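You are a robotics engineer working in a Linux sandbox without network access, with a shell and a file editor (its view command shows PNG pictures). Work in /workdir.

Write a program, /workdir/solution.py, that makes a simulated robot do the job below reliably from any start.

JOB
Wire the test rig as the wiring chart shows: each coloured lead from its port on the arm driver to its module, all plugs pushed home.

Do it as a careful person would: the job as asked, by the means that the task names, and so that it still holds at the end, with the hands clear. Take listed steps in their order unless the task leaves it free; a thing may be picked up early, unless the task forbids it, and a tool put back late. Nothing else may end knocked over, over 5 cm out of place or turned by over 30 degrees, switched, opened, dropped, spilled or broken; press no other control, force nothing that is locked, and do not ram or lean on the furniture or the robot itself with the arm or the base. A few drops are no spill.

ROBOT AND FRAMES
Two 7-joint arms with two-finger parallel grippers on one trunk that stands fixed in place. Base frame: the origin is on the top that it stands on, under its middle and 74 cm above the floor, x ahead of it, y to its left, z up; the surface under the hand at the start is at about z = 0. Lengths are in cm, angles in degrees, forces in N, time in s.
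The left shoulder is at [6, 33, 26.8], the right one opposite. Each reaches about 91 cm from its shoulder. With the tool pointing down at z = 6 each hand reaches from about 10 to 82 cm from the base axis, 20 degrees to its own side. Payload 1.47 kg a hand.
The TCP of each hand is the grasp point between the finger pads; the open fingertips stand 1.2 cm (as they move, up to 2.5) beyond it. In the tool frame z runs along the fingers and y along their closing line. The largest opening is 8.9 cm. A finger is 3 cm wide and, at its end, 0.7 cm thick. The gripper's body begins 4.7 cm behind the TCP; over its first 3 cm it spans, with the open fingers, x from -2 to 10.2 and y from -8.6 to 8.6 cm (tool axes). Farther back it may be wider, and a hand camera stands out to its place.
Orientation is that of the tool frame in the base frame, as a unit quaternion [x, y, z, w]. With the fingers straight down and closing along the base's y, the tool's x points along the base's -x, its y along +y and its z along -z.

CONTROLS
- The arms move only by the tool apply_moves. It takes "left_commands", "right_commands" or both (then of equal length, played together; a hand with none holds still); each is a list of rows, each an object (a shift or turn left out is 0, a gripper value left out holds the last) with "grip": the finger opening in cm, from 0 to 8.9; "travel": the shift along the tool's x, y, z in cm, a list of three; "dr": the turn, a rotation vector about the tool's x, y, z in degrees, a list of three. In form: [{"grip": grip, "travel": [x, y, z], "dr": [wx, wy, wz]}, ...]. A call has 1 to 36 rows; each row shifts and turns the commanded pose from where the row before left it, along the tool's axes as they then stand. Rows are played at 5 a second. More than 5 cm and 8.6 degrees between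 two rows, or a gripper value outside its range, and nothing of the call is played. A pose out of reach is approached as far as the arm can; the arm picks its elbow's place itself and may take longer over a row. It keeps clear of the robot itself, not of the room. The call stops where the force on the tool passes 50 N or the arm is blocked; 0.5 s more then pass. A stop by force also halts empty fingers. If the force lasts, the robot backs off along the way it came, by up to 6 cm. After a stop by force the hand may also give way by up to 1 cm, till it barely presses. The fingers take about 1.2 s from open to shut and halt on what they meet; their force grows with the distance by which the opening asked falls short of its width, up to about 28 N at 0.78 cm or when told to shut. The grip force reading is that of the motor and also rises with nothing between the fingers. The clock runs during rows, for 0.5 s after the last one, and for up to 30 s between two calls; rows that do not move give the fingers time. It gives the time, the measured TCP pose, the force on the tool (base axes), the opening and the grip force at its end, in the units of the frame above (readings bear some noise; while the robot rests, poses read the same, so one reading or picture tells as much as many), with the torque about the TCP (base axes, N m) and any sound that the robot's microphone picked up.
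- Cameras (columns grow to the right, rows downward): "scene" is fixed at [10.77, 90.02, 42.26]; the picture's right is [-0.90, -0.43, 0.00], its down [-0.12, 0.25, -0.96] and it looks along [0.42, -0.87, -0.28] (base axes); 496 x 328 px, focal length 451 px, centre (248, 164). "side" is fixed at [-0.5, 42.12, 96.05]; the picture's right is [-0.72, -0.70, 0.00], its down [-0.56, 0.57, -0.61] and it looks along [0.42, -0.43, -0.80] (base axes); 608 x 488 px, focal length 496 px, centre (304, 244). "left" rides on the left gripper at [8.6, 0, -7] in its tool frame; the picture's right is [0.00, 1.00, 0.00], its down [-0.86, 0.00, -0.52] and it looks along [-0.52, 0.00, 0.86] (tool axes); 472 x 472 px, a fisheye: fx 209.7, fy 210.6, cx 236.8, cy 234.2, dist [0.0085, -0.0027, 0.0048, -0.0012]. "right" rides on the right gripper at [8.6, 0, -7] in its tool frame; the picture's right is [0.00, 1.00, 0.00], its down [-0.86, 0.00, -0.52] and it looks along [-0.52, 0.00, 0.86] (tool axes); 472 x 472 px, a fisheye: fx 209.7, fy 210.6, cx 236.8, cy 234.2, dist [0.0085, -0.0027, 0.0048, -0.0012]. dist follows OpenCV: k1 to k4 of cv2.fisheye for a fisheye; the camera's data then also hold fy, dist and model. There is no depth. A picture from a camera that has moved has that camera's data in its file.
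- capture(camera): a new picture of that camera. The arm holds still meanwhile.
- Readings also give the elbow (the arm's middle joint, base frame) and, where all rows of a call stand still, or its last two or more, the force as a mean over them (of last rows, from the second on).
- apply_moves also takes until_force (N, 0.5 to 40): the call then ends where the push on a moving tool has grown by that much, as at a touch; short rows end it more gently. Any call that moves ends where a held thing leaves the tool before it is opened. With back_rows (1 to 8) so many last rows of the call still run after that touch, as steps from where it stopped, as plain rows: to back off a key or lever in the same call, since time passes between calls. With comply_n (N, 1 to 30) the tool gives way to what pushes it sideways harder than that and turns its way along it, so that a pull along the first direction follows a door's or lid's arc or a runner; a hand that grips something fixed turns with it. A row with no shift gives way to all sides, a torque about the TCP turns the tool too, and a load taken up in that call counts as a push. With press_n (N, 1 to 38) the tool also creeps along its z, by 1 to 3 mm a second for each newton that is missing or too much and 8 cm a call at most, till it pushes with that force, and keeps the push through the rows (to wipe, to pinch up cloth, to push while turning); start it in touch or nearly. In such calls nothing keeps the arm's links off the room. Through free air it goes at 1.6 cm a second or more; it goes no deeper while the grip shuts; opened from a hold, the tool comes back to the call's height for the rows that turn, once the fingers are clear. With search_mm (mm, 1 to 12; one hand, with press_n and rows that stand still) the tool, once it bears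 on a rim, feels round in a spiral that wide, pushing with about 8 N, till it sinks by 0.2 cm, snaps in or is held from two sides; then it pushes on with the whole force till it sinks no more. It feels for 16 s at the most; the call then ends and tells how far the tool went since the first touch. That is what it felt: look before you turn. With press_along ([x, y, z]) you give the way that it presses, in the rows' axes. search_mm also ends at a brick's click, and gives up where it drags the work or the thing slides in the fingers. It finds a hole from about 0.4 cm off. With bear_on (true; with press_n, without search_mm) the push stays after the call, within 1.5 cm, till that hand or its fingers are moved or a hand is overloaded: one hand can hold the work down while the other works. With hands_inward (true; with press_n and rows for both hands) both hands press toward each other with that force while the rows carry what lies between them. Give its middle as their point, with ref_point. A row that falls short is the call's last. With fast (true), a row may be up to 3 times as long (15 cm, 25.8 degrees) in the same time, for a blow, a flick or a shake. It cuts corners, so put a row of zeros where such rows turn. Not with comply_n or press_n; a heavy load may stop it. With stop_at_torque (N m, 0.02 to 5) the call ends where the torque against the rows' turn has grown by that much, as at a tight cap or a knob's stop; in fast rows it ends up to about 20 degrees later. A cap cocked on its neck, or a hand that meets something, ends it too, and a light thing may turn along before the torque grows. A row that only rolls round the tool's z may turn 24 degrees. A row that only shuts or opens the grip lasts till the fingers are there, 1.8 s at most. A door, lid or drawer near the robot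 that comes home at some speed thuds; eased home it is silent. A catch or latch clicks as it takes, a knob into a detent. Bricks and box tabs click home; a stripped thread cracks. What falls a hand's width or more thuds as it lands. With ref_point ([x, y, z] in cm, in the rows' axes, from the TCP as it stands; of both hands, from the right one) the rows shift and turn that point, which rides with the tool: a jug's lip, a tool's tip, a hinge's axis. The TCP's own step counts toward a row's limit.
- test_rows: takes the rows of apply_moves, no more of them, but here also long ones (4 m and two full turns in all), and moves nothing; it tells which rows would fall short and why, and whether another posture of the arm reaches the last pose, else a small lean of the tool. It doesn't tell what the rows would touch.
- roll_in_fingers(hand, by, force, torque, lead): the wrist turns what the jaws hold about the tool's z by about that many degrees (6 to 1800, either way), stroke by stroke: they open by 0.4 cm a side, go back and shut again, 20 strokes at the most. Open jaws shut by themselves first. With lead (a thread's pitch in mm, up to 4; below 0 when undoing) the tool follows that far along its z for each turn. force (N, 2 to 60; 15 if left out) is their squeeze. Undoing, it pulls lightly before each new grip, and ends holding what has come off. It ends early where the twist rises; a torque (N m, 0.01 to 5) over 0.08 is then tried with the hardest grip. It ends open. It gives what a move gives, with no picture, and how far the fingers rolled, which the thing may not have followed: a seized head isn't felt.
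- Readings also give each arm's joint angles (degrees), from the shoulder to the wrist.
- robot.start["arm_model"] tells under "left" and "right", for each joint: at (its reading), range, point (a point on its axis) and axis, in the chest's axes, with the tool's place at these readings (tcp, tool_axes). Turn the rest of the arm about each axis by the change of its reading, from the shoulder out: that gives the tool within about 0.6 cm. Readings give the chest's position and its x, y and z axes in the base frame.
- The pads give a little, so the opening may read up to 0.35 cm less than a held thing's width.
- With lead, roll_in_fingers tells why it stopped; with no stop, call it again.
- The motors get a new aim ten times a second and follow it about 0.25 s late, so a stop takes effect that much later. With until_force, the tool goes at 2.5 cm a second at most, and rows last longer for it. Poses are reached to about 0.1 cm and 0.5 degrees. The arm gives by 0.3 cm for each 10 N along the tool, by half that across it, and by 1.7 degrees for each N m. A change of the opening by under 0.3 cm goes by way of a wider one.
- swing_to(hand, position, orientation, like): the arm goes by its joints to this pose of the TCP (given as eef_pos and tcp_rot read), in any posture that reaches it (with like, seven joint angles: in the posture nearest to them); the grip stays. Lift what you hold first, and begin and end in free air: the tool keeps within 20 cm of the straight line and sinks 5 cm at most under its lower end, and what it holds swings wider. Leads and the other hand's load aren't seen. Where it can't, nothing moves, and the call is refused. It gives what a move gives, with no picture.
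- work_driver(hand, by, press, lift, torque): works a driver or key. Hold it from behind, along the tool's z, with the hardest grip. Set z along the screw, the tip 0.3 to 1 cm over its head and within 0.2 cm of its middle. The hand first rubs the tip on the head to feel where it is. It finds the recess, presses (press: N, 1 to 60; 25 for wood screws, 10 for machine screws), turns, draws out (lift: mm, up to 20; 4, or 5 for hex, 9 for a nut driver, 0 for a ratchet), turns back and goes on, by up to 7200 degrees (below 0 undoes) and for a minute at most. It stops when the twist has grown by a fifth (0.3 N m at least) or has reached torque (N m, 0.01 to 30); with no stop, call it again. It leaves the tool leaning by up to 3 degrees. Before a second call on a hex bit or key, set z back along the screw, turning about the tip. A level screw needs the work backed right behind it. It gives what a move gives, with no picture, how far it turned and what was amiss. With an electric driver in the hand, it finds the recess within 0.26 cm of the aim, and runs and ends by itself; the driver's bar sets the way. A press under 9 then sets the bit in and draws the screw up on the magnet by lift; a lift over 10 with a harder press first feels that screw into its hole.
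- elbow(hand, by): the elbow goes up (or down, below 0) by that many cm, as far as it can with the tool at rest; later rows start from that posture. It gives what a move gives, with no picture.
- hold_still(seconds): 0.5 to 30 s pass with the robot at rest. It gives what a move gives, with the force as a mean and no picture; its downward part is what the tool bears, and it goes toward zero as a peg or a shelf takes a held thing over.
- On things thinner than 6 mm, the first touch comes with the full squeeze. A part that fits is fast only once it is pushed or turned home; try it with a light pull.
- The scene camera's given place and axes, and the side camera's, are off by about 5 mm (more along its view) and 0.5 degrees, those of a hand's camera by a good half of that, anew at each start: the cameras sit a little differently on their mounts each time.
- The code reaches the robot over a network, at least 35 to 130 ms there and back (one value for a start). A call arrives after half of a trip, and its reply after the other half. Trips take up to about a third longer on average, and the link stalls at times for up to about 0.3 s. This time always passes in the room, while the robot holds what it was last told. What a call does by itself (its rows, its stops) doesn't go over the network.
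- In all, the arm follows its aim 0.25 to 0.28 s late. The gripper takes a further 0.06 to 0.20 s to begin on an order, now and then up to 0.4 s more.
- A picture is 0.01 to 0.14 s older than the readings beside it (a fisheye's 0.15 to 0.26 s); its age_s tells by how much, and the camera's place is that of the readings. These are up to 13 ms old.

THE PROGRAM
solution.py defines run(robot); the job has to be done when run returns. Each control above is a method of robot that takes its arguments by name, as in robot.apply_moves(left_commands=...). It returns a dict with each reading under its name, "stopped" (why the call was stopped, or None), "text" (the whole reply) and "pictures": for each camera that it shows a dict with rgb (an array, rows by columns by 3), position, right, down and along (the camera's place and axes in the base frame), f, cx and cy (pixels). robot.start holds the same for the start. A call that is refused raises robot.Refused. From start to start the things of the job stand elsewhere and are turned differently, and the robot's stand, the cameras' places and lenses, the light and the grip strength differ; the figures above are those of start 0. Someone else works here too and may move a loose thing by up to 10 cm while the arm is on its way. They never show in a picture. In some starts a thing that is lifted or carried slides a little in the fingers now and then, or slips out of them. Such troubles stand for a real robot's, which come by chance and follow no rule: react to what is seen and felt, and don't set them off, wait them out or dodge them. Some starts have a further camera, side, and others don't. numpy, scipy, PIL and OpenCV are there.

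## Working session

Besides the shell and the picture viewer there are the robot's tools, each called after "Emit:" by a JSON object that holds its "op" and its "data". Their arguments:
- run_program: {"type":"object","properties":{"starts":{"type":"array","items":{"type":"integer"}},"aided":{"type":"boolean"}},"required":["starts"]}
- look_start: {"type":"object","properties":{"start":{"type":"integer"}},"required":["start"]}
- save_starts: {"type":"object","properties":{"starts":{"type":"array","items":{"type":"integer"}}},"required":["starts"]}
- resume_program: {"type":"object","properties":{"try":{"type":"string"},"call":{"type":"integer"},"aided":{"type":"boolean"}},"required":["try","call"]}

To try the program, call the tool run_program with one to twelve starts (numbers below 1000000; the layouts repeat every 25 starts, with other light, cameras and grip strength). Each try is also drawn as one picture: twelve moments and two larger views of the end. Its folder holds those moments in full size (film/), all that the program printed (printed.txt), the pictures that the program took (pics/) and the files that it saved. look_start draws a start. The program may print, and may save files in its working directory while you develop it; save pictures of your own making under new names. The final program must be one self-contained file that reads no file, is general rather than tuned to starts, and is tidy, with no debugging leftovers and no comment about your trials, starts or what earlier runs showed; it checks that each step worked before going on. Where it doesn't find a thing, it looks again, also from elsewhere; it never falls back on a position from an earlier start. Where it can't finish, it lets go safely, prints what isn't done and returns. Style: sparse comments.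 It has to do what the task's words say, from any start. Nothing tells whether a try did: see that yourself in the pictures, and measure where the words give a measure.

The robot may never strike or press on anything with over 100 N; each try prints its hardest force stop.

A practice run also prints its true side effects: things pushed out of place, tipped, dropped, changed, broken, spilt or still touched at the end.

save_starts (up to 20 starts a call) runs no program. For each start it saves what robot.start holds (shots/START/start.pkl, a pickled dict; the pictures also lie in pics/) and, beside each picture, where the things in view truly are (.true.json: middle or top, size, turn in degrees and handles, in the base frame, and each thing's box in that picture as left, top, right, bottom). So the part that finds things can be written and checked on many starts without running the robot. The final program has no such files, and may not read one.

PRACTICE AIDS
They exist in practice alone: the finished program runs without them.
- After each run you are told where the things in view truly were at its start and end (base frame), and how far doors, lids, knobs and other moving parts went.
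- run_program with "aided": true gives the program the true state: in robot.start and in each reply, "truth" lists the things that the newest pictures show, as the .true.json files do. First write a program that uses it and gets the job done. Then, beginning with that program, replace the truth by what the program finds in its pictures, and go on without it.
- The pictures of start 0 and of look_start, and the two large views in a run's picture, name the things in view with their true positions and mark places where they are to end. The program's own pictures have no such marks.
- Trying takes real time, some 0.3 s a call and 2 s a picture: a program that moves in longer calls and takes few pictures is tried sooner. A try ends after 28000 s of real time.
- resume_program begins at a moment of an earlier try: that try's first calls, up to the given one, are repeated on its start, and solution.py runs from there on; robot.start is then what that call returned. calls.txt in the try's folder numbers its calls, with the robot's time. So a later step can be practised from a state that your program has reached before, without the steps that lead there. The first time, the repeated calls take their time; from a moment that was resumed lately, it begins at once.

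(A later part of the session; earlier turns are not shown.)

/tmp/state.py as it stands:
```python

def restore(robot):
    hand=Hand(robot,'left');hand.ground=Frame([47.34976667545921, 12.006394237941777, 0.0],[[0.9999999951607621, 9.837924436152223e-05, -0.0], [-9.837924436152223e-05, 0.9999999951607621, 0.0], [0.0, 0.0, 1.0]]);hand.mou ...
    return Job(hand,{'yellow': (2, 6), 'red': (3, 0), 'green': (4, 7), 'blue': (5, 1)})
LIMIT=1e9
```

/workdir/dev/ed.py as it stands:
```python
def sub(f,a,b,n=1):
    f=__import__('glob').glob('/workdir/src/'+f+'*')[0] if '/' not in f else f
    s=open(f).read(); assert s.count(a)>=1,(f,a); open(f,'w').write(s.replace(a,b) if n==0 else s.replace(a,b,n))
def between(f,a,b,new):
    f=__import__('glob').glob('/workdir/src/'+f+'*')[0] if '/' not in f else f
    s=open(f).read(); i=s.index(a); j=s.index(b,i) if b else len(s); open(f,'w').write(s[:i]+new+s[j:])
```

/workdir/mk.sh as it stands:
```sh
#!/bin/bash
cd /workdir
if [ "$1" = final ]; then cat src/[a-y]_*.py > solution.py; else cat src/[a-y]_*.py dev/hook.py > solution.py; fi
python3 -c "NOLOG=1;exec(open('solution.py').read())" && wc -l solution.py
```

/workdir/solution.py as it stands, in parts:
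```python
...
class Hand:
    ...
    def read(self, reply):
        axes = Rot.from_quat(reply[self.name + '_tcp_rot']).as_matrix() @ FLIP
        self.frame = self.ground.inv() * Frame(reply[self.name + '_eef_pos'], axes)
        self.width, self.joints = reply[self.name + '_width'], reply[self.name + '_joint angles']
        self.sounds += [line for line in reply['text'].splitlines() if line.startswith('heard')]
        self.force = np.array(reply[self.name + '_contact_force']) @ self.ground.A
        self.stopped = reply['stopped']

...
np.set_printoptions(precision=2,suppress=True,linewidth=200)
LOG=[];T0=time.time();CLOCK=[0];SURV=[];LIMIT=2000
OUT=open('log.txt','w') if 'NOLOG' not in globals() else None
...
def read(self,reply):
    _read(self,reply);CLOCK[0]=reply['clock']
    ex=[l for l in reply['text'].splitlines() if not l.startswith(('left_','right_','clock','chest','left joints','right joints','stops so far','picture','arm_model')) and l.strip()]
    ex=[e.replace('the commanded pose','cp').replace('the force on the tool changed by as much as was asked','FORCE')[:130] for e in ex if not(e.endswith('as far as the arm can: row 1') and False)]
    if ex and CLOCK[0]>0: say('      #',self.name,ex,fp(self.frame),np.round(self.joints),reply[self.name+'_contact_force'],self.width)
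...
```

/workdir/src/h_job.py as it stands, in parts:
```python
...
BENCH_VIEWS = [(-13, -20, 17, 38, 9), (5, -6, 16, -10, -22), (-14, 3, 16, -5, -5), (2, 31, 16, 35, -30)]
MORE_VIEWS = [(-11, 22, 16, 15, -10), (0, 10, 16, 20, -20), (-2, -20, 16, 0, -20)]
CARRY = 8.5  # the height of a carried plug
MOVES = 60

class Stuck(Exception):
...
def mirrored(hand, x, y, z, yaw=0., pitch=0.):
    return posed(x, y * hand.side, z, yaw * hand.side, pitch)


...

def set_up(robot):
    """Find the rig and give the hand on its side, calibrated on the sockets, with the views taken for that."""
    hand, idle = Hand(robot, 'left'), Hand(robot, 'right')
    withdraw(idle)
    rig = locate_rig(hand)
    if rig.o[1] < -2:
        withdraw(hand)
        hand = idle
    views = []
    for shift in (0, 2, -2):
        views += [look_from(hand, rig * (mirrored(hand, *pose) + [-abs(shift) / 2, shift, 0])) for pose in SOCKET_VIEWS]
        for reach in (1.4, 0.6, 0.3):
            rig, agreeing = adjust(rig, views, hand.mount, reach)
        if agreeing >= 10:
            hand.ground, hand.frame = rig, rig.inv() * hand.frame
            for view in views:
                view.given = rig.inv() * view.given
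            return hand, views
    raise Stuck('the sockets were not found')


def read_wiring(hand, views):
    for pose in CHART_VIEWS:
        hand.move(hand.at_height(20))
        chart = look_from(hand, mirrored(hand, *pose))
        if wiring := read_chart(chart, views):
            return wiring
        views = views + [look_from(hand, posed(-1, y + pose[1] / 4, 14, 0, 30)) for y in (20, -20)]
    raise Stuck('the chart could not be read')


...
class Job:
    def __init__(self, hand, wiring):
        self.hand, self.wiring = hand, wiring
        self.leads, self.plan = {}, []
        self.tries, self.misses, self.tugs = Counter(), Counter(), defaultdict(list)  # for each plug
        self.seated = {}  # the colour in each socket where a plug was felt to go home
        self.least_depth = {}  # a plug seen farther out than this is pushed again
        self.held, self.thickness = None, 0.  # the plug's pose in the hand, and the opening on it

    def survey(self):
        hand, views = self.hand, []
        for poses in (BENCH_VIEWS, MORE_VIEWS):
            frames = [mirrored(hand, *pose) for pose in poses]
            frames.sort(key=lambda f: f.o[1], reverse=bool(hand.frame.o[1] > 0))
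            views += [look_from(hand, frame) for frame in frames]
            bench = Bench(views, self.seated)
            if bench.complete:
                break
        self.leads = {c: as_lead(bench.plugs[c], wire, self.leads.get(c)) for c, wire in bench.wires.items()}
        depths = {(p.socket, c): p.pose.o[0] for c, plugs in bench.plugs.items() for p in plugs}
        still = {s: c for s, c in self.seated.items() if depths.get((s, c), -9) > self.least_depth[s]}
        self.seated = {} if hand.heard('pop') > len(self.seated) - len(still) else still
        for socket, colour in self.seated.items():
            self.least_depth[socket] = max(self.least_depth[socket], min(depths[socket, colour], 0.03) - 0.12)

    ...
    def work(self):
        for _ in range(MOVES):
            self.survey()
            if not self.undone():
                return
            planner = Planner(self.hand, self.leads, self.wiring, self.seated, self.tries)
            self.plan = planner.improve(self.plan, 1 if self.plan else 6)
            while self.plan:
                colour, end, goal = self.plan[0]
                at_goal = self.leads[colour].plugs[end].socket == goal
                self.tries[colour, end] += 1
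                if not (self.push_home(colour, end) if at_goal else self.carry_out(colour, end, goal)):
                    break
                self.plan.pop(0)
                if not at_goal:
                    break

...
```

```bash
cd /workdir && cat /tmp/c1.txt | tail -8; cat > /tmp/e.py <<'E'
exec(open('dev/ed.py').read())
sub('h','''    def survey(self):
        hand, views = self.hand, []
        for poses in (BENCH_VIEWS, MORE_VIEWS):
            frames = [mirrored(hand, *pose) for pose in poses]
''','''    def survey(self):
        """Look at the leads; where something is missing, from more places, and from others the next time."""
        hand, views = self.hand, []
        for poses in (BENCH_VIEWS, MORE_VIEWS):
            frames = [mirrored(hand, *pose) + self.view_shift for pose in poses]
''')
sub('h','''            if bench.complete:
                break
''','''            if bench.complete:
                break
        self.view_shift = np.random.uniform([-1, -4, 0], [2, 4, 5]) * (not bench.complete)
''')
sub('h','''        self.leads, self.plan = {}, []
''','''        self.leads, self.plan, self.view_shift = {}, [], np.zeros(3)
''')
sub('h','''        for _ in range(MOVES):
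            self.survey()
''','''        searches = 0
        for _ in range(MOVES):
            self.survey()
''')
sub('h','''            while self.plan:
''','''            searches = 0 if self.plan else searches + 1
            if searches > 5:
                raise Stuck('a lead was not found')
            while self.plan:
''')
sub('h','MOVES = 60','MOVES = 80')
E
python3 /tmp/e.py && ./mk.sh && cat >> solution.py <<'E'
_l=locate_rig
_su=set_up
import inspect
exec(open('/workdir/src/h_job.py').read().split('def set_up')[1].split('def read_wiring')[0].join(['def set_up','']).replace('< -2','< 99')) if 0 else None
E
./mk.sh; sed -i 's/if rig.o\[1\] < -2:/if rig.o[1] < 99:/; s/LIMIT=2000/LIMIT=520/' solution.py; grep -n "< 99" solution.py; cat dev/layouts.py | head -20
```

```text
026_start412 18 6.7 True r:0.92,0.86,L27 y:0.91,0.78,L40 g:0.90,0.88,L38 b:0.84,0.83,L39
026_start412 19 6.2 True r:0.91,0.84,L29 y:0.93,0.80,L39 g:0.88,0.85,L38 b:0.81,0.80,L39
026_start412 20 7.5 True r:0.91,0.87,L29 y:0.91,0.80,L38 g:0.86,0.88,L39 b:0.81,0.81,L39
026_start412 21 6.3 True r:0.91,0.87,L28 y:0.92,0.79,L38 g:0.84,0.89,L39 b:0.81,0.80,L39
022_start312 15 13.5 True r:0.75,0.78,L38 y:0.94,0.91,L38 g:0.92,0.86,L38 b:0.94,0.89,L39
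022_start312 17 13.8 True r:0.73,0.78,L39 y:0.94,0.92,L38 g:0.92,0.87,L38 b:0.93,0.86,L39
022_start312 20 12.5 True r:0.73,0.78,L39 y:0.94,0.91,L38 g:0.94,0.87,L38 b:0.93,0.88,L39
022_start312 22 7.5 True r:0.72,0.78,L39 y:0.94,0.92,L38 g:0.93,0.88,L38 b:0.92,0.89,L39
1509 solution.py
1509 solution.py
1113:    if rig.o[1] < 99:
import json,glob,numpy as np
def layout(s):
    th={}
    for f in glob.glob(f'shots/{s}/pics/*.true.json'):
        for t in json.load(open(f))['things']:
            th[(t['name'],tuple(t['centre']))]=t
    return list(th.values())
if __name__=='__main__':
    names=set()
    for s in range(25):
        L=layout(s);names|={t['name'] for t in L}
        o=''
        for c in('green','blue','yellow','red'):
            P=sorted([t for t in L if t['name']==c+' plug'],key=lambda t:-t['centre'][1])
            o+=' | '+c[0]+' '+' '.join('(%4.1f,%5.1f)'%tuple(p['centre'][:2]) for p in P)+' %3d'%(P[0]['yaw']+90)
        print('%2d'%s,o)
    print(names)
```

Emit:
{"op": "run_program", "data": {"starts": [0,3], "aided": true}}

```text
start 0: the program ran to its end; ended at 529 s after 289 calls; force stops 0; side effects: none; picture: runs/027_start0/film.png
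truly, at the start (base frame, cm): yellow lead middle [27.9, 1.3, 0.3]; yellow plug middle [39.4, 6.4, 0.8], turned -91.0 degrees; yellow plug middle [39.3, -0.8, 0.8], turned -91.0 degrees; red lead middle [24.7, -13.3, 0.3]; red plug middle [36.9, -14.1, 0.8], turned -111.0 degrees; red plug middle [34.3, -20.8, 0.8], turned -111.0 degrees; green lead middle [26.2, 22.0, 0.3]; green plug middle [36.6, 28.3, 0.8], turned -76.0 degrees; green plug middle [38.3, 21.3, 0.8], turned -76.0 degrees; blue lead middle [20.3, 9.7, 0.3]; blue plug middle [31.9, 13.6, 0.8], turned -88.0 degrees; blue plug middle [32.1, 6.4, 0.8], turned -88.0 degrees; folded red t-shirt middle [24.0, 53.8, 3.1], turned -89.0 degrees; folded red t-shirt middle [24.3, 54.2, 1.0], turned -91.0 degrees
truly, at the end (base frame, cm): yellow lead middle [30.8, 2.0, 2.0]; yellow plug middle [40.9, 13.9, 4.0], turned -90.0 degrees; yellow plug middle [41.0, -8.5, 4.0], turned -90.0 degrees; red lead middle [31.7, 20.3, 3.1]; red plug middle [40.9, 9.3, 4.1], turned -90.0 degrees; red plug middle [41.0, 31.5, 4.0], turned -90.0 degrees; green lead middle [30.7, -6.4, 2.2]; green plug middle [40.9, 4.7, 4.1], turned -90.0 degrees; green plug middle [41.0, -17.5, 4.1], turned -90.0 degrees; blue lead middle [18.0, 14.4, 0.3]; blue plug middle [22.0, 30.2, 0.8], turned -34.0 degrees; blue plug middle [32.1, 6.6, 0.8], turned -95.0 degrees; folded red t-shirt middle [24.0, 53.8, 3.1], turned -89.0 degrees; folded red t-shirt middle [24.3, 54.2, 1.0], turned -91.0 degrees; rubber pad middle [30.0, -30.8, 1.4], turned -90.0 degrees; thumb nut middle [21.7, -30.8, 1.5], turned -90.0 degrees
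Stopped: debug time limit
Not done: blue.

start 3: the program ran to its end; ended at 532 s after 319 calls; force stops 0; side effects: none; picture: runs/027_start3/film.png
truly, at the start (base frame, cm): yellow lead middle [30.2, 8.1, 0.3]; yellow plug middle [42.4, 8.9, 0.8], turned -103.0 degrees; yellow plug middle [40.7, 1.9, 0.8], turned -103.0 degrees; red lead middle [29.3, -5.5, 0.3]; red plug middle [41.2, -2.9, 0.8], turned -95.0 degrees; red plug middle [40.6, -10.1, 0.8], turned -95.0 degrees; green lead middle [23.3, 30.1, 0.3]; green plug middle [34.3, 35.5, 0.8], turned -81.0 degrees; green plug middle [35.4, 28.4, 0.8], turned -81.0 degrees; blue lead middle [33.0, 25.5, 0.3]; blue plug middle [45.2, 29.6, 0.8], turned -116.0 degrees; blue plug middle [42.0, 23.1, 0.8], turned -116.0 degrees; folded red t-shirt middle [29.0, 58.8, 3.1], turned -89.0 degrees; rubber pad middle [35.0, -25.8, 1.4], turned -90.0 degrees; folded red t-shirt middle [29.3, 59.2, 1.0], turned -91.0 degrees; clamp plate middle [43.0, -32.0, 2.3], turned -90.0 degrees
truly, at the end (base frame, cm): yellow lead middle [35.8, 7.7, 1.9]; yellow plug middle [45.9, 18.9, 4.1], turned -90.0 degrees; yellow plug middle [45.9, -3.5, 4.1], turned -90.0 degrees; red lead middle [16.0, 6.2, 0.3]; red plug middle [27.7, 10.3, 0.8], turned -94.0 degrees; red plug middle [26.6, -3.0, 0.8], turned -117.0 degrees; green lead middle [36.6, -1.3, 3.6]; green plug middle [46.0, -12.5, 4.1], turned -90.0 degrees; green plug middle [45.9, 9.7, 4.1], turned -90.0 degrees; blue lead middle [36.7, 14.5, 2.3]; blue plug middle [46.0, 27.5, 4.1], turned -90.0 degrees; blue plug middle [45.9, 5.1, 4.1], turned -90.0 degrees; folded red t-shirt middle [29.0, 58.8, 3.1], turned -89.0 degrees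; folded red t-shirt middle [29.3, 59.2, 1.0], turned -91.0 degrees; rubber pad middle [35.0, -25.8, 1.4], turned -90.0 degrees; thumb nut middle [26.7, -25.8, 1.5], turned -90.0 degrees
Stopped: debug time limit
Not done: red.
```

```bash
cd /workdir && ./mk.sh && df -h /workdir | tail -1
```

```text
1509 solution.py
/dev/vda        252G  6.3G   75G   8% /
```

Emit:
{"op": "run_program", "data": {"starts": [452,453,454,455,456,457,460,461,466,467,471,473]}}

```text
start 452: the program ran to its end; ended at 529 s after 295 calls; force stops 0; side effects: none; picture: runs/028_start452/film.png
truly, at the start (base frame, cm): yellow lead middle [27.5, -4.1, 0.3]; yellow plug middle [38.1, 1.9, 0.8], turned -78.0 degrees; yellow plug middle [39.6, -5.1, 0.8], turned -78.0 degrees; red lead middle [21.7, -21.3, 0.3]; red plug middle [30.4, -13.0, 0.8], turned -61.0 degrees; red plug middle [33.9, -19.3, 0.8], turned -61.0 degrees; green lead middle [16.4, 20.9, 0.3]; green plug middle [25.7, 28.9, 0.8], turned -67.0 degrees; green plug middle [28.5, 22.2, 0.8], turned -67.0 degrees; blue lead middle [27.8, 16.1, 0.3]; blue plug middle [39.1, 20.7, 0.8], turned -85.0 degrees; blue plug middle [39.8, 13.6, 0.8], turned -85.0 degrees; rubber pad middle [30.0, -30.8, 1.4], turned -90.0 degrees; clamp plate middle [38.0, -37.0, 2.3], turned -90.0 degrees; vacuum pump middle [30.0, -37.8, 3.8], turned -90.0 degrees; thumb nut middle [21.7, -30.8, 1.5], turned -90.0 degrees
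truly, at the end (base frame, cm): yellow lead middle [30.8, 2.8, 2.0]; yellow plug middle [40.9, 13.9, 4.1], turned -90.0 degrees; yellow plug middle [41.0, -8.5, 4.0], turned -90.0 degrees; red lead middle [31.5, 20.1, 3.7]; red plug middle [40.9, 9.3, 4.1], turned -90.0 degrees; red plug middle [41.0, 31.5, 4.0], turned -90.0 degrees; green lead middle [31.6, -6.2, 3.5]; green plug middle [41.0, -17.5, 4.0], turned -90.0 degrees; green plug middle [40.9, 4.7, 4.0], turned -90.0 degrees; blue lead middle [30.8, 11.4, 2.0]; blue plug middle [40.9, 22.5, 4.1], turned -90.0 degrees; blue plug middle [40.9, 0.1, 4.1], turned -90.0 degrees; relay middle [30.0, -44.0, 2.4], turned -90.0 degrees; vacuum pump middle [30.0, -37.8, 3.8], turned -90.0 degrees; clamp plate middle [38.0, -37.0, 2.3], turned -90.0 degrees; large parts board middle [29.5, -37.0, 1.0], turned -90.0 degrees
All leads are plugged in as the chart shows.

start 453: the program ran to its end; ended at 571 s after 317 calls; force stops 0; side effects: none; picture: runs/028_start453/film.png
truly, at the start (base frame, cm): yellow lead middle [30.2, 8.1, 0.3]; yellow plug middle [42.4, 8.9, 0.8], turned -103.0 degrees; yellow plug middle [40.7, 1.9, 0.8], turned -103.0 degrees; red lead middle [29.3, -5.5, 0.3]; red plug middle [41.2, -2.9, 0.8], turned -95.0 degrees; red plug middle [40.6, -10.1, 0.8], turned -95.0 degrees; green lead middle [23.3, 30.1, 0.3]; green plug middle [34.3, 35.5, 0.8], turned -81.0 degrees; green plug middle [35.4, 28.4, 0.8], turned -81.0 degrees; blue lead middle [33.0, 25.5, 0.3]; blue plug middle [45.2, 29.6, 0.8], turned -116.0 degrees; blue plug middle [42.0, 23.1, 0.8], turned -116.0 degrees; rubber pad middle [35.0, -25.8, 1.4], turned -90.0 degrees; clamp plate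 middle [43.0, -32.0, 2.3], turned -90.0 degrees; vacuum pump middle [35.0, -32.8, 3.8], turned -90.0 degrees; thumb nut middle [26.7, -25.8, 1.5], turned -90.0 degrees
truly, at the end (base frame, cm): yellow lead middle [35.8, 7.7, 1.9]; yellow plug middle [45.9, 18.9, 4.1], turned -90.0 degrees; yellow plug middle [45.9, -3.5, 4.1], turned -91.0 degrees; red lead middle [36.7, 25.4, 3.2]; red plug middle [45.9, 14.3, 4.1], turned -91.0 degrees; red plug middle [45.9, 36.5, 4.1], turned -90.0 degrees; green lead middle [36.6, -1.2, 3.6]; green plug middle [45.9, -12.5, 4.1], turned -90.0 degrees; green plug middle [45.9, 9.7, 4.1], turned -90.0 degrees; blue lead middle [36.7, 14.5, 2.3]; blue plug middle [45.9, 27.5, 4.1], turned -90.0 degrees; blue plug middle [45.9, 5.1, 4.1], turned -91.0 degrees; relay middle [35.0, -39.0, 2.4], turned -90.0 degrees; vacuum pump middle [35.0, -32.8, 3.8], turned -90.0 degrees; thumb nut middle [26.7, -38.2, 1.5], turned -90.0 degrees; pump chassis middle [31.0, -57.0, 4.1], turned -90.0 degrees
All leads are plugged in as the chart shows.

start 454: the program ran to its end; ended at 510 s after 293 calls; force stops 0; side effects: none; picture: runs/028_start454/film.png
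truly, at the start (base frame, cm): yellow lead middle [28.7, -1.9, 0.3]; yellow plug middle [38.6, 5.4, 0.8], turned -71.0 degrees; yellow plug middle [40.8, -1.5, 0.8], turned -71.0 degrees; red lead middle [22.0, -6.6, 0.4]; red plug middle [34.0, -8.8, 0.8], turned -116.0 degrees; red plug middle [30.7, -15.3, 0.8], turned -119.0 degrees; green lead middle [23.6, 32.9, 0.3]; green plug middle [35.8, 32.8, 0.8], turned -108.0 degrees; green plug middle [33.6, 26.0, 0.8], turned -108.0 degrees; blue lead middle [29.2, 20.5, 0.3]; blue plug middle [41.4, 19.2, 0.8], turned -113.0 degrees; blue plug middle [38.6, 12.5, 0.8], turned -113.0 degrees; folded red t-shirt middle [29.0, 53.8, 3.1], turned -89.0 degrees; rubber pad middle [35.0, -30.8, 1.4], turned -90.0 degrees; thumb nut middle [26.7, -30.8, 1.5], turned -90.0 degrees; folded red t-shirt middle [29.3, 54.2, 1.0], turned -91.0 degrees
truly, at the end (base frame, cm): yellow lead middle [35.8, 2.7, 1.8]; yellow plug middle [45.9, 13.9, 4.0], turned -90.0 degrees; yellow plug middle [46.0, -8.5, 4.0], turned -90.0 degrees; red lead middle [35.7, 20.4, 2.1]; red plug middle [45.9, 31.5, 4.1], turned -90.0 degrees; red plug middle [46.0, 9.3, 4.0], turned -90.0 degrees; green lead middle [36.6, -6.2, 3.5]; green plug middle [46.0, -17.5, 4.0], turned -90.0 degrees; green plug middle [46.0, 4.7, 4.0], turned -90.0 degrees; blue lead middle [35.7, 11.4, 2.0]; blue plug middle [45.9, 22.5, 4.0], turned -90.0 degrees; blue plug middle [46.0, 0.1, 4.0], turned -90.0 degrees; relay middle [35.0, -44.0, 2.4], turned -90.0 degrees; vacuum pump middle [35.0, -37.8, 3.8], turned -90.0 degrees; thumb nut middle [26.7, -43.2, 1.5], turned -90.0 degrees; clamp plate middle [43.0, -37.0, 2.3], turned -90.0 degrees
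All leads are plugged in as the chart shows.

start 455: the program ran to its end; ended at 613 s after 346 calls; force stops 0; side effects: none; picture: runs/028_start455/film.png
truly, at the start (base frame, cm): yellow lead middle [23.9, -0.9, 0.3]; yellow plug middle [36.0, 0.3, 0.8], turned -102.0 degrees; yellow plug middle [34.6, -6.7, 0.8], turned -102.0 degrees; red lead middle [27.1, -17.2, 0.3]; red plug middle [39.0, -14.4, 0.8], turned -94.0 degrees; red plug middle [38.5, -21.6, 0.8], turned -94.0 degrees; green lead middle [19.2, 17.1, 0.3]; green plug middle [30.8, 20.9, 0.8], turned -89.0 degrees; green plug middle [30.9, 13.7, 0.8], turned -89.0 degrees; blue lead middle [26.3, 11.5, 0.4]; blue plug middle [38.0, 13.2, 0.8], turned -97.0 degrees; blue plug middle [37.1, 6.1, 0.8], turned -97.0 degrees; folded red t-shirt middle [24.0, 53.8, 3.1], turned -89.0 degrees; folded red t-shirt middle [24.3, 54.2, 1.0], turned -91.0 degrees; rubber pad middle [30.0, -30.8, 1.4], turned -90.0 degrees
truly, at the end (base frame, cm): yellow lead middle [30.7, 2.8, 2.1]; yellow plug middle [41.0, 13.9, 4.0], turned -90.0 degrees; yellow plug middle [40.9, -8.5, 4.1], turned -90.0 degrees; red lead middle [31.9, 20.3, 3.0]; red plug middle [40.9, 9.3, 4.0], turned -90.0 degrees; red plug middle [41.0, 31.5, 4.0], turned -90.0 degrees; green lead middle [30.7, -6.3, 2.2]; green plug middle [40.9, 4.7, 4.1], turned -90.0 degrees; green plug middle [40.9, -17.5, 4.1], turned -90.0 degrees; blue lead middle [30.9, 12.3, 1.8]; blue plug middle [40.9, 22.5, 4.1], turned -90.0 degrees; blue plug middle [40.9, 0.2, 4.0], turned -92.0 degrees; relay middle [30.0, -44.0, 2.4], turned -90.0 degrees; vacuum pump middle [30.0, -37.8, 3.8], turned -90.0 degrees; clamp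 plate middle [38.0, -37.0, 2.3], turned -90.0 degrees; leaflet middle [55.9, -62.0, 15.4], turned -90.0 degrees
All leads are plugged in as the chart shows.

start 456: the program did not end by itself; ended at 240 s after 129 calls; force stops 0; side effects: the physics blew up; pressed on the robot itself with the arm or base; pressed on base plate with the arm or base; pressed on wally+ with the arm or base; pressed on wall guard with the arm or base; pressed on desk with the arm or base; picture: runs/028_start456/film.png
truly, at the start (base frame, cm): yellow lead middle [32.7, 0.3, 0.3]; yellow plug middle [44.9, 0.7, 0.8], turned -106.0 degrees; yellow plug middle [42.9, -6.2, 0.8], turned -106.0 degrees; red lead middle [18.9, 0.8, 0.4]; red plug middle [31.1, 0.5, 0.8], turned -108.0 degrees; red plug middle [28.7, -6.3, 0.8], turned -109.0 degrees; green lead middle [29.2, 27.2, 0.3]; green plug middle [41.3, 28.9, 0.8], turned -100.0 degrees; green plug middle [40.2, 21.7, 0.8], turned -100.0 degrees; blue lead middle [28.2, 13.5, 0.3]; blue plug middle [40.1, 16.0, 0.8], turned -95.0 degrees; blue plug middle [39.5, 8.9, 0.8], turned -95.0 degrees; rubber pad middle [35.0, -30.8, 1.4], turned -90.0 degrees; thumb nut middle [26.7, -30.8, 1.5], turned -90.0 degrees; folded red t-shirt middle [29.0, 53.8, 3.1], turned -89.0 degrees; clamp plate middle [43.0, -37.0, 2.3], turned -90.0 degrees

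start 457: the program ran to its end; ended at 582 s after 325 calls; force stops 0; side effects: none; picture: runs/028_start457/film.png
truly, at the start (base frame, cm): yellow lead middle [31.1, 9.6, 0.3]; yellow plug middle [43.0, 6.8, 0.8], turned -121.0 degrees; yellow plug middle [39.4, 0.6, 0.8], turned -121.0 degrees; red lead middle [33.5, -15.6, 0.3]; red plug middle [44.6, -10.6, 0.8], turned -83.0 degrees; red plug middle [45.5, -17.7, 0.8], turned -83.0 degrees; green lead middle [27.6, 41.9, 0.3]; green plug middle [39.3, 38.6, 0.8], turned -123.0 degrees; green plug middle [35.4, 32.6, 0.8], turned -123.0 degrees; blue lead middle [33.0, 21.8, 0.3]; blue plug middle [45.2, 20.7, 0.8], turned -112.0 degrees; blue plug middle [42.6, 14.0, 0.8], turned -112.0 degrees; rubber pad middle [35.0, -25.8, 1.4], turned -90.0 degrees; folded red t-shirt middle [29.0, 58.8, 3.1], turned -89.0 degrees; thumb nut middle [26.7, -25.8, 1.5], turned -90.0 degrees; folded red t-shirt middle [29.3, 59.2, 1.0], turned -91.0 degrees
truly, at the end (base frame, cm): yellow lead middle [35.8, 7.8, 2.0]; yellow plug middle [45.9, 18.9, 4.1], turned -90.0 degrees; yellow plug middle [45.9, -3.5, 4.0], turned -90.0 degrees; red lead middle [35.7, 25.3, 2.1]; red plug middle [46.0, 36.5, 4.0], turned -90.0 degrees; red plug middle [45.9, 14.3, 4.0], turned -90.0 degrees; green lead middle [36.5, -1.2, 3.5]; green plug middle [46.0, -12.5, 4.0], turned -90.0 degrees; green plug middle [45.9, 9.7, 4.1], turned -90.0 degrees; blue lead middle [35.7, 16.3, 1.9]; blue plug middle [45.9, 27.5, 4.0], turned -89.0 degrees; blue plug middle [45.9, 5.1, 4.1], turned -90.0 degrees; relay middle [35.0, -39.0, 2.4], turned -90.0 degrees; vacuum pump middle [35.0, -32.8, 3.8], turned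 -90.0 degrees; thumb nut middle [26.7, -38.2, 1.5], turned -90.0 degrees; pump chassis middle [31.0, -57.0, 4.1], turned -90.0 degrees
All leads are plugged in as the chart shows.

start 460: the program ran to its end; ended at 530 s after 304 calls; force stops 0; side effects: none; picture: runs/028_start460/film.png
truly, at the start (base frame, cm): yellow lead middle [21.3, -7.5, 0.4]; yellow plug middle [30.0, 1.1, 0.8], turned -64.0 degrees; yellow plug middle [33.2, -5.4, 0.8], turned -64.0 degrees; red lead middle [13.0, -13.4, 0.3]; red plug middle [23.8, -7.5, 0.8], turned -79.0 degrees; red plug middle [25.2, -14.6, 0.8], turned -79.0 degrees; green lead middle [25.3, 30.4, 0.3]; green plug middle [37.5, 30.9, 0.8], turned -105.0 degrees; green plug middle [35.6, 24.0, 0.8], turned -105.0 degrees; blue lead middle [27.3, 17.0, 0.3]; blue plug middle [39.4, 18.9, 0.8], turned -98.0 degrees; blue plug middle [38.4, 11.8, 0.8], turned -98.0 degrees; folded red t-shirt middle [24.0, 53.8, 3.1], turned -89.0 degrees; rubber pad middle [30.0, -30.8, 1.4], turned -90.0 degrees; folded red t-shirt middle [24.3, 54.2, 1.0], turned -91.0 degrees; thumb nut middle [21.7, -30.8, 1.5], turned -90.0 degrees
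truly, at the end (base frame, cm): yellow lead middle [30.7, 2.9, 1.9]; yellow plug middle [41.0, 13.9, 4.0], turned -90.0 degrees; yellow plug middle [40.9, -8.4, 4.0], turned -92.0 degrees; red lead middle [30.7, 20.4, 2.1]; red plug middle [40.9, 31.5, 4.0], turned -90.0 degrees; red plug middle [40.9, 9.3, 4.1], turned -90.0 degrees; green lead middle [31.6, -6.2, 3.5]; green plug middle [41.0, -17.5, 4.1], turned -90.0 degrees; green plug middle [40.9, 4.7, 4.1], turned -90.0 degrees; blue lead middle [30.7, 11.0, 1.9]; blue plug middle [40.9, 22.4, 4.0], turned -87.0 degrees; blue plug middle [41.0, 0.1, 4.0], turned -90.0 degrees; relay middle [30.0, -44.0, 2.4], turned -90.0 degrees; vacuum pump middle [30.0, -37.8, 3.8], turned -90.0 degrees; clamp plate middle [38.0, -37.0, 2.3], turned -90.0 degrees; leaflet middle [55.9, -62.0, 15.4], turned -90.0 degrees
All leads are plugged in as the chart shows.

start 461: the program ran to its end; ended at 610 s after 321 calls; force stops 0; side effects: none; picture: runs/028_start461/film.png
truly, at the start (base frame, cm): yellow lead middle [27.6, 0.7, 0.3]; yellow plug middle [38.4, 6.2, 0.8], turned -80.0 degrees; yellow plug middle [39.7, -0.9, 0.8], turned -80.0 degrees; red lead middle [27.3, -13.7, 0.3]; red plug middle [38.3, -8.4, 0.8], turned -81.0 degrees; red plug middle [39.3, -15.5, 0.8], turned -81.0 degrees; green lead middle [27.5, 24.3, 0.3]; green plug middle [38.9, 28.9, 0.8], turned -85.0 degrees; green plug middle [39.5, 21.7, 0.8], turned -85.0 degrees; blue lead middle [22.3, 15.7, 0.3]; blue plug middle [34.3, 18.0, 0.8], turned -96.0 degrees; blue plug middle [33.5, 10.9, 0.8], turned -96.0 degrees; folded red t-shirt middle [24.0, 53.8, 3.1], turned -89.0 degrees; folded red t-shirt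 middle [24.3, 54.2, 1.0], turned -91.0 degrees; rubber pad middle [30.0, -30.8, 1.4], turned -90.0 degrees; clamp plate middle [38.0, -37.0, 2.3], turned -90.0 degrees
truly, at the end (base frame, cm): yellow lead middle [30.8, 3.2, 1.9]; yellow plug middle [40.9, 13.9, 4.0], turned -90.0 degrees; yellow plug middle [41.0, -8.5, 4.0], turned -91.0 degrees; red lead middle [30.7, 20.3, 2.2]; red plug middle [40.9, 31.5, 4.1], turned -90.0 degrees; red plug middle [40.9, 9.3, 4.1], turned -90.0 degrees; green lead middle [32.0, -6.5, 3.3]; green plug middle [41.0, -17.5, 4.1], turned -90.0 degrees; green plug middle [40.9, 4.7, 4.0], turned -90.0 degrees; blue lead middle [30.7, 11.4, 2.2]; blue plug middle [40.9, 22.5, 4.1], turned -90.0 degrees; blue plug middle [40.9, 0.1, 4.1], turned -90.0 degrees; relay middle [30.0, -44.0, 2.4], turned -90.0 degrees; vacuum pump middle [30.0, -37.8, 3.8], turned -90.0 degrees; clamp plate middle [38.0, -37.0, 2.3], turned -90.0 degrees; large parts board middle [29.5, -37.0, 1.0], turned -90.0 degrees
All leads are plugged in as the chart shows.

start 466: the program ran to its end; ended at 539 s after 302 calls; force stops 0; side effects: none; picture: runs/028_start466/film.png
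truly, at the start (base frame, cm): yellow lead middle [29.2, -3.9, 0.3]; yellow plug middle [40.3, 1.5, 0.8], turned -78.0 degrees; yellow plug middle [41.1, -5.5, 0.8], turned -85.0 degrees; red lead middle [28.2, -14.3, 0.3]; red plug middle [40.3, -14.6, 0.8], turned -108.0 degrees; red plug middle [38.2, -21.5, 0.8], turned -111.0 degrees; green lead middle [31.1, 33.1, 0.3]; green plug middle [43.0, 35.8, 0.8], turned -95.0 degrees; green plug middle [42.4, 28.6, 0.8], turned -95.0 degrees; blue lead middle [23.5, 8.0, 0.3]; blue plug middle [34.6, 13.2, 0.8], turned -82.0 degrees; blue plug middle [35.6, 6.0, 0.8], turned -82.0 degrees; rubber pad middle [35.0, -30.8, 1.4], turned -90.0 degrees; thumb nut middle [26.7, -30.8, 1.5], turned -90.0 degrees; vacuum pump middle [35.0, -37.8, 3.8], turned -90.0 degrees; clamp plate middle [43.0, -37.0, 2.3], turned -90.0 degrees
truly, at the end (base frame, cm): yellow lead middle [35.8, 2.7, 2.0]; yellow plug middle [45.9, 13.9, 4.0], turned -90.0 degrees; yellow plug middle [46.0, -8.5, 4.0], turned -91.0 degrees; red lead middle [35.7, 20.3, 2.1]; red plug middle [45.9, 31.5, 4.0], turned -90.0 degrees; red plug middle [46.0, 9.3, 4.0], turned -90.0 degrees; green lead middle [36.6, -6.2, 3.6]; green plug middle [45.9, -17.5, 4.1], turned -90.0 degrees; green plug middle [45.9, 4.7, 4.1], turned -90.0 degrees; blue lead middle [35.7, 11.4, 2.1]; blue plug middle [45.9, 22.5, 4.1], turned -90.0 degrees; blue plug middle [45.9, 0.1, 4.1], turned -90.0 degrees; relay middle [35.0, -44.0, 2.4], turned -90.0 degrees; vacuum pump middle [35.0, -37.8, 3.8], turned -90.0 degrees; clamp plate middle [43.0, -37.0, 2.3], turned -90.0 degrees; thumb nut middle [26.7, -43.2, 1.5], turned -90.0 degrees
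All leads are plugged in as the chart shows.

start 467: the program ran to its end; ended at 554 s after 308 calls; force stops 0; side effects: none; picture: runs/028_start467/film.png
truly, at the start (base frame, cm): yellow lead middle [25.6, -7.5, 0.3]; yellow plug middle [34.5, 0.9, 0.8], turned -64.0 degrees; yellow plug middle [37.7, -5.6, 0.8], turned -64.0 degrees; red lead middle [20.9, -20.0, 0.3]; red plug middle [31.4, -13.8, 0.8], turned -77.0 degrees; red plug middle [33.1, -20.8, 0.8], turned -77.0 degrees; green lead middle [25.4, 31.3, 0.3]; green plug middle [37.4, 33.9, 0.8], turned -95.0 degrees; green plug middle [36.8, 26.7, 0.8], turned -95.0 degrees; blue lead middle [25.1, 11.4, 0.3]; blue plug middle [34.0, 19.8, 0.8], turned -64.0 degrees; blue plug middle [37.2, 13.4, 0.8], turned -64.0 degrees; rubber pad middle [30.0, -30.8, 1.4], turned -90.0 degrees; clamp plate middle [38.0, -37.0, 2.3], turned -90.0 degrees; folded red t-shirt middle [24.0, 53.8, 3.1], turned -89.0 degrees; vacuum pump middle [30.0, -37.8, 3.8], turned -90.0 degrees
truly, at the end (base frame, cm): yellow lead middle [30.8, 2.8, 2.0]; yellow plug middle [40.9, 13.9, 4.1], turned -90.0 degrees; yellow plug middle [40.9, -8.5, 4.1], turned -90.0 degrees; red lead middle [30.7, 20.4, 2.2]; red plug middle [40.9, 31.5, 4.1], turned -90.0 degrees; red plug middle [40.9, 9.3, 4.0], turned -91.0 degrees; green lead middle [31.6, -6.2, 3.5]; green plug middle [40.9, -17.5, 4.1], turned -90.0 degrees; green plug middle [40.9, 4.7, 4.1], turned -90.0 degrees; blue lead middle [30.7, 11.3, 2.1]; blue plug middle [40.9, 22.5, 4.1], turned -90.0 degrees; blue plug middle [40.9, 0.1, 4.1], turned -90.0 degrees; relay middle [30.0, -44.0, 2.4], turned -90.0 degrees; vacuum pump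 middle [30.0, -37.8, 3.8], turned -90.0 degrees; clamp plate middle [38.0, -37.0, 2.3], turned -90.0 degrees; leaflet middle [55.9, -62.0, 15.4], turned -90.0 degrees
All leads are plugged in as the chart shows.

start 471: the program ran to its end; ended at 676 s after 369 calls; force stops 0; side effects: none; picture: runs/028_start471/film.png
truly, at the start (base frame, cm): yellow lead middle [26.5, 1.9, 0.5]; yellow plug middle [38.6, 5.7, 0.8], turned -85.0 degrees; yellow plug middle [37.7, -0.8, 0.8], turned -85.0 degrees; red lead middle [25.4, -4.7, 0.4]; red plug middle [37.1, -8.1, 0.8], turned -121.0 degrees; red plug middle [33.2, -14.0, 0.8], turned -125.0 degrees; green lead middle [26.8, 28.5, 0.3]; green plug middle [35.1, 37.5, 0.8], turned -60.0 degrees; green plug middle [38.7, 31.2, 0.8], turned -60.0 degrees; blue lead middle [31.0, 8.1, 0.3]; blue plug middle [38.8, 17.6, 0.8], turned -57.0 degrees; blue plug middle [42.7, 11.5, 0.8], turned -57.0 degrees; rubber pad middle [35.0, -25.8, 1.4], turned -90.0 degrees; clamp plate middle [43.0, -32.0, 2.3], turned -90.0 degrees; thumb nut middle [26.7, -25.8, 1.5], turned -90.0 degrees; vacuum pump middle [35.0, -32.8, 3.8], turned -90.0 degrees
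truly, at the end (base frame, cm): yellow lead middle [37.7, 10.0, 2.7]; yellow plug middle [45.9, 18.8, 4.0], turned -88.0 degrees; yellow plug middle [45.9, -3.4, 4.0], turned -93.0 degrees; red lead middle [39.6, 20.7, 3.2]; red plug middle [46.0, 14.2, 4.0], turned -88.0 degrees; red plug middle [46.0, 36.4, 4.0], turned 92.0 degrees; green lead middle [36.9, -1.3, 3.0]; green plug middle [46.0, -12.5, 4.0], turned -90.0 degrees; green plug middle [46.0, 9.7, 4.0], turned -90.0 degrees; blue lead middle [35.8, 16.0, 1.7]; blue plug middle [46.0, 27.5, 4.0], turned -89.0 degrees; blue plug middle [46.0, 5.1, 4.0], turned -91.0 degrees; relay middle [35.0, -39.0, 2.4], turned -90.0 degrees; vacuum pump middle [35.0, -32.8, 3.8], turned -90.0 degrees; thumb nut middle [26.7, -38.2, 1.5], turned -90.0 degrees; pump chassis middle [31.0, -57.0, 4.1], turned -90.0 degrees
All leads are plugged in as the chart shows.

start 473: the program ran to its end; ended at 556 s after 331 calls; force stops 0; side effects: none; picture: runs/028_start473/film.png
truly, at the start (base frame, cm): yellow lead middle [19.7, 3.2, 0.3]; yellow plug middle [31.9, 2.6, 0.8], turned -110.0 degrees; yellow plug middle [29.4, -4.1, 0.8], turned -110.0 degrees; red lead middle [25.4, -22.2, 0.3]; red plug middle [35.1, -15.4, 0.8], turned -67.0 degrees; red plug middle [37.9, -22.0, 0.8], turned -67.0 degrees; green lead middle [16.4, 22.7, 0.3]; green plug middle [26.1, 30.1, 0.8], turned -70.0 degrees; green plug middle [28.6, 23.3, 0.8], turned -70.0 degrees; blue lead middle [24.7, 17.6, 0.3]; blue plug middle [37.2, 20.8, 0.8], turned -110.0 degrees; blue plug middle [34.7, 14.0, 0.8], turned -110.0 degrees; rubber pad middle [30.0, -30.8, 1.4], turned -90.0 degrees; folded red t-shirt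 middle [24.0, 53.8, 3.1], turned -89.0 degrees; thumb nut middle [21.7, -30.8, 1.5], turned -90.0 degrees; clamp plate middle [38.0, -37.0, 2.3], turned -90.0 degrees
truly, at the end (base frame, cm): yellow lead middle [30.8, 2.7, 1.9]; yellow plug middle [41.0, 13.9, 4.0], turned -90.0 degrees; yellow plug middle [40.9, -8.5, 4.1], turned -90.0 degrees; red lead middle [31.7, 20.2, 3.1]; red plug middle [41.0, 9.3, 4.1], turned -90.0 degrees; red plug middle [40.9, 31.5, 4.1], turned -90.0 degrees; green lead middle [31.6, -6.3, 3.6]; green plug middle [41.0, -17.5, 4.1], turned -90.0 degrees; green plug middle [40.9, 4.7, 4.1], turned -90.0 degrees; blue lead middle [31.1, 10.0, 2.2]; blue plug middle [40.9, 22.4, 4.0], turned -88.0 degrees; blue plug middle [41.0, 0.1, 4.0], turned -91.0 degrees; relay middle [30.0, -44.0, 2.4], turned -90.0 degrees; vacuum pump middle [30.0, -37.8, 3.8], turned -90.0 degrees; clamp plate middle [38.0, -37.0, 2.3], turned -90.0 degrees; large parts board middle [29.5, -37.0, 1.0], turned -90.0 degrees
All leads are plugged in as the chart shows.
```

```bash
cd /workdir && ls runs/028_start456 runs/028_start456/pics | head -30; tail -32 runs/028_start456/log.txt | cut -c1-230; tail -12 runs/028_start456/calls.txt | cut -c1-250; cat runs/028_start456/printed.txt | tail
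```

```text
runs/028_start456:
calls.txt
film
film.png
log.txt
pics
printed.txt
solution.py

runs/028_start456/pics:
000_left.json
000_left.png
000_right.json
000_right.png
000_scene.json
000_scene.png
000_side.json
000_side.png
007_left.json
007_left.png
011_left.json
011_left.png
015_left.json
015_left.png
018_left.json
018_left.png
022_left.json
022_left.png
025_left.json
025_left.png
 388/145.4       # left ['the left tool went since the first touch: [0.75, -0.06, 0.11]', 'heard: snap', 'stopped in row 4 (left hand): it sank and bears again, or is held from two sides; cp is now the measured one'] (-1.76 -15.48
 388/145.4 press 1 hand (-1.76 -15.48 6.18 y0 p-2.3) [  42   34    5   99   -3   51 -132] w=1.59 plug (0.09 -15.41 4.01 y0 p-2.2)
 390/147.7 insert True hand (-2.58 -15.51 12.24 y0 p-2.3) [  41   26    7  100   -2   56 -132] w=2.40 
 390/147.7 carry_out ===== ('yellow', 0, 6) True
 418/162.5 __init__ S2 True
        red   None (-17.34 -14.20 0.88 y-46 p2.2) q0.90 | None (-15.02 15.47 0.76 y32 p-0.1) q0.88 L=38.2
        yellow6 (0.05 -15.50 4.00 y0 p0.0) q0.91 | None (-0.99 -6.70 0.86 y-9 p1.0) q0.88 L=38.2
        green None (-4.64 21.52 0.82 y-10 p1.0) q0.92 | None (-5.88 14.43 0.81 y-12 p0.8) q0.90 L=38.1
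        blue  None (-5.82 8.93 0.84 y-4 p1.3) q0.91 | None (-6.50 1.73 0.88 y-5 p1.7) q0.91 L=38.2
 425/162.5 improve 15.5 (1.1) y1>2 g1>4 r0>(-19.5,-7) g0>7 b0>1 b1>5 r0>3 r1>0
 425/162.5 ways [((1.95, 0, -0.3, 0), 2), ((2.4, 0, -0.3, 0), 2)]
 435/178.1 fit_plug   #22 (-0.98 -6.67 0.80 y-9 p0.0) d=(0.01 0.03 0.00 y-0 p0.0)[0.96]
 438/183.4 take True hand (-2.83 -6.38 3.07 y-10 p-0.1) [  35   24    5  121   -3   35 -147] w=1.62 plug (-0.98 -6.70 0.80 y-10 p0.0)
 444/186.3 carry True hand (-4.30 6.96 6.42 y0 p0.0) [  26    7    1  140    0   34 -152] w=1.62 plug (-2.42 6.96 4.15 y0 p0.1)
 449/187.4 fit_plug   #23 (-2.49 6.90 4.05 y0 p0.1) d=(-0.02 0.00 0.00 y-0 p-0.0)[0.93]
 449/187.4 check_hold True hand (-4.35 6.90 6.32 y0 p0.0) [  26    7    2  140    0   34 -152] w=1.62 plug (-2.49 6.90 4.05 y0 p0.1)
 457/192.2       # left ['the left tool went since the first touch: [0.71, -0.03, 0.1]', 'heard: snap', 'stopped in row 4 (left hand): it sank and bears again, or is held from two sides; cp is now the measured one'] (-1.67 6.94 6.
 457/192.2 press 1 hand (-1.67 6.94 6.36 y0 p-2.7) [  24   12    1  132    0   39 -154] w=1.62 plug (0.07 6.99 4.01 y0 p-2.7)
 459/194.6 insert True hand (-2.68 7.12 12.39 y-0 p-2.6) [  24    3    2  132    1   48 -155] w=2.38 
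 459/194.6 carry_out ===== ('yellow', 1, 2) True
 498/209.7 __init__ S3 True
        red   None (-13.90 -8.58 0.87 y-28 p0.8) q0.90 | None (-15.03 15.48 0.78 y32 p-0.1) q0.89 L=38.4
        yellow2 (0.06 6.90 4.00 y0 p0.0) q0.91 | 6 (0.02 -15.50 4.00 y0 p0.0) q0.89 L=38.3
        green None (-4.63 21.56 0.80 y-10 p0.9) q0.91 | None (-5.87 14.45 0.78 y-12 p0.8) q0.89 L=38.0
        blue  None (-5.80 8.94 0.82 y-5 p1.5) q0.91 | None (-6.50 1.73 0.90 y-5 p2.2) q0.90 L=38.2
 513/209.7 improve 19.2 (4.1) r0>3 g1>4 g0>7 r1>0 b1>5 b0>1
 515/209.7 ways [((1.95, 0, -0.3, 0), 3), ((2.4, 0, -0.3, 0), 3)]
 525/224.9 fit_plug   #28 (-13.86 -8.55 0.80 y-27 p0.0) d=(0.02 0.04 0.00 y0 p0.0)[0.97]
 538/234.4 take True hand (-15.61 -7.60 2.94 y-27 p0.2) [  48   13    5  139   -2   28 -153] w=1.60 plug (-13.84 -8.51 0.80 y-27 p-0.0)
 557/240.4       # left ['the left forearm leant on something, up to 450708 N', 'stopped in row 1: the simulation cannot go on; cp is now the measured one'] (47158.10 -6822.30 47357.40 y-14 p3.6) [72477. 36840. 33098. 33808. -7886
 557/240.4 carry False hand (47158.10 -6822.30 47357.40 y-14 p3.6) [72477 36840 33098 33808 -7886 40175 20899] w=0.01 plug (47159.99 -6823.44 47355.48 y-14 p3.3)
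 557/240.4 carry_out ===== ('red', 0, 3) False
118 224.9 s hold_still
119 225.0 s capture
120 226.6 s apply_moves
121 227.3 s apply_moves
122 229.5 s apply_moves
123 230.7 s apply_moves
124 231.9 s apply_moves
125 233.3 s apply_moves
126 234.4 s apply_moves
127 236.0 s apply_moves
128 237.0 s apply_moves
129 240.4 s apply_moves
```

View /workdir/runs/028_start456/film.png

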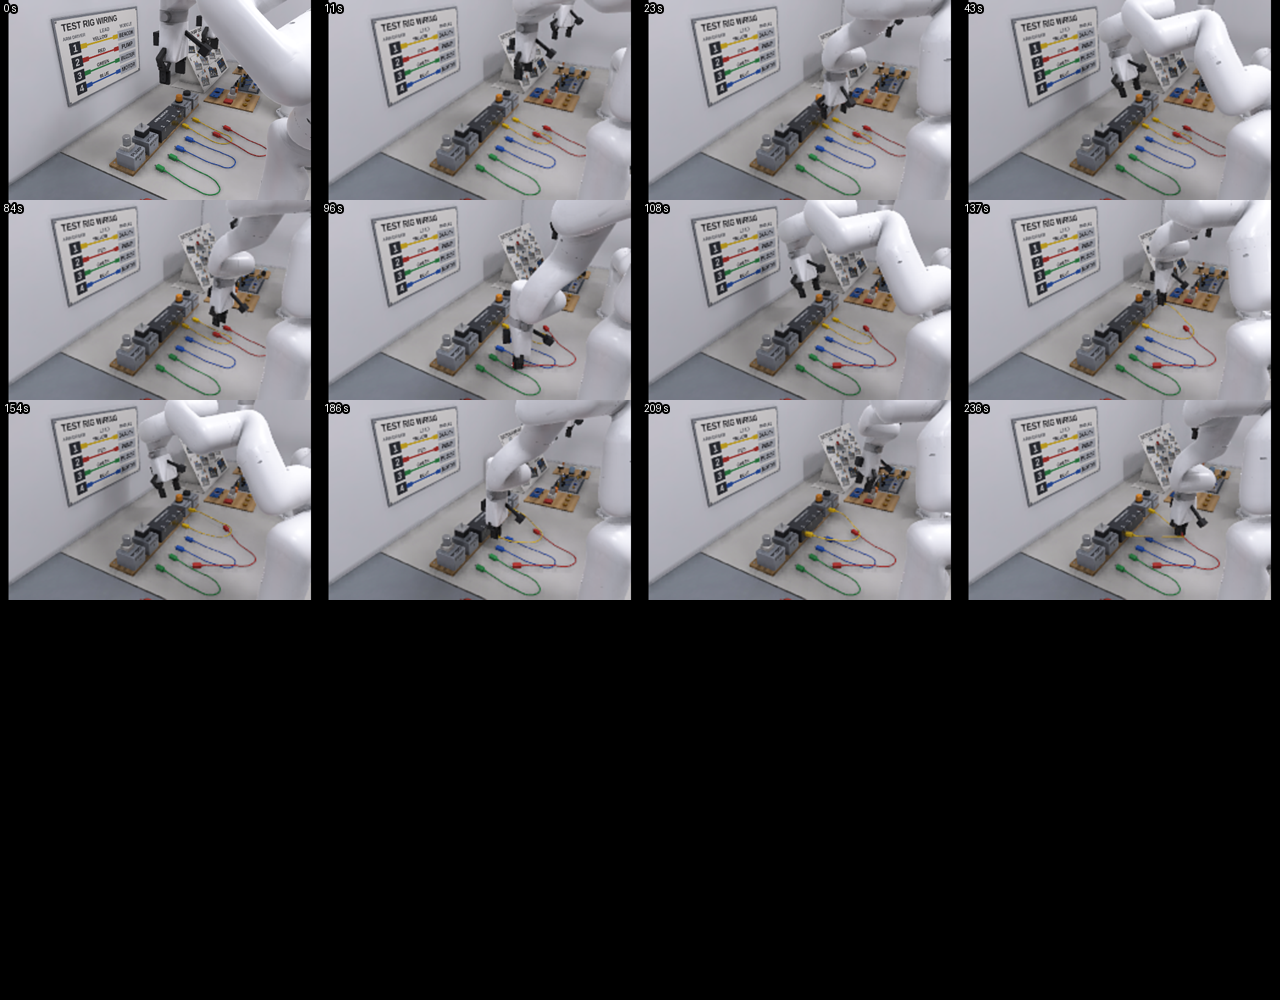

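```bash
cd /workdir && cat dev/exp.sh dev/x2.py; ls runs/028_start456/pics | tail -8; ls runs/028_start456/film; cp solution.py /tmp/sol_028.py; cat > solution.py <<'E'
def run(robot):
    print(robot.start['text'][:1200])
    for c in ('left','scene','side'):
        try: robot.capture(camera=c)
        except Exception as e: print(e)
    print(robot.hold_still(seconds=1)['text'][:900])
E
```

```text
#!/bin/bash
# exp.sh RUN file : src + hook + state of RUN + experiment
cd /workdir
python3 - $1 > /tmp/state.py <<'P'
import pickle,sys,glob
d=pickle.load(open(glob.glob(f'runs/{sys.argv[1]}*/log.pkl')[0],'rb'))['log'][-1]
print(f'''
def restore(robot):
    hand=Hand(robot,'left');hand.ground=Frame({d['ground'][0].tolist()},{d['ground'][1].tolist()});hand.mount[:]={d['mount'].tolist()};hand.read(robot.start)
    return Job(hand,{{'yellow': (2, 6), 'red': (3, 0), 'green': (4, 7), 'blue': (5, 1)}})
LIMIT=1e9''')
P
cat src/[a-y]_*.py dev/hook.py /tmp/state.py $2 > solution.py
python3 -c "NOLOG=1;exec(open('solution.py').read())" && echo built

def _run(robot):
    job=restore(robot);job.seated=dict(SEATED);job.least_depth={s:-0.2 for s in SEATED}
    job.work()
    print(job.undone())
131_left.json
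131_left.png
134_left.json
134_left.png
138_left.json
138_left.png
142_left.json
142_left.png
00_0s.png
01_11s.png
02_23s.png
03_43s.png
04_84s.png
05_96s.png
06_108s.png
07_137s.png
08_154s.png
09_186s.png
10_209s.png
11_236s.png
```

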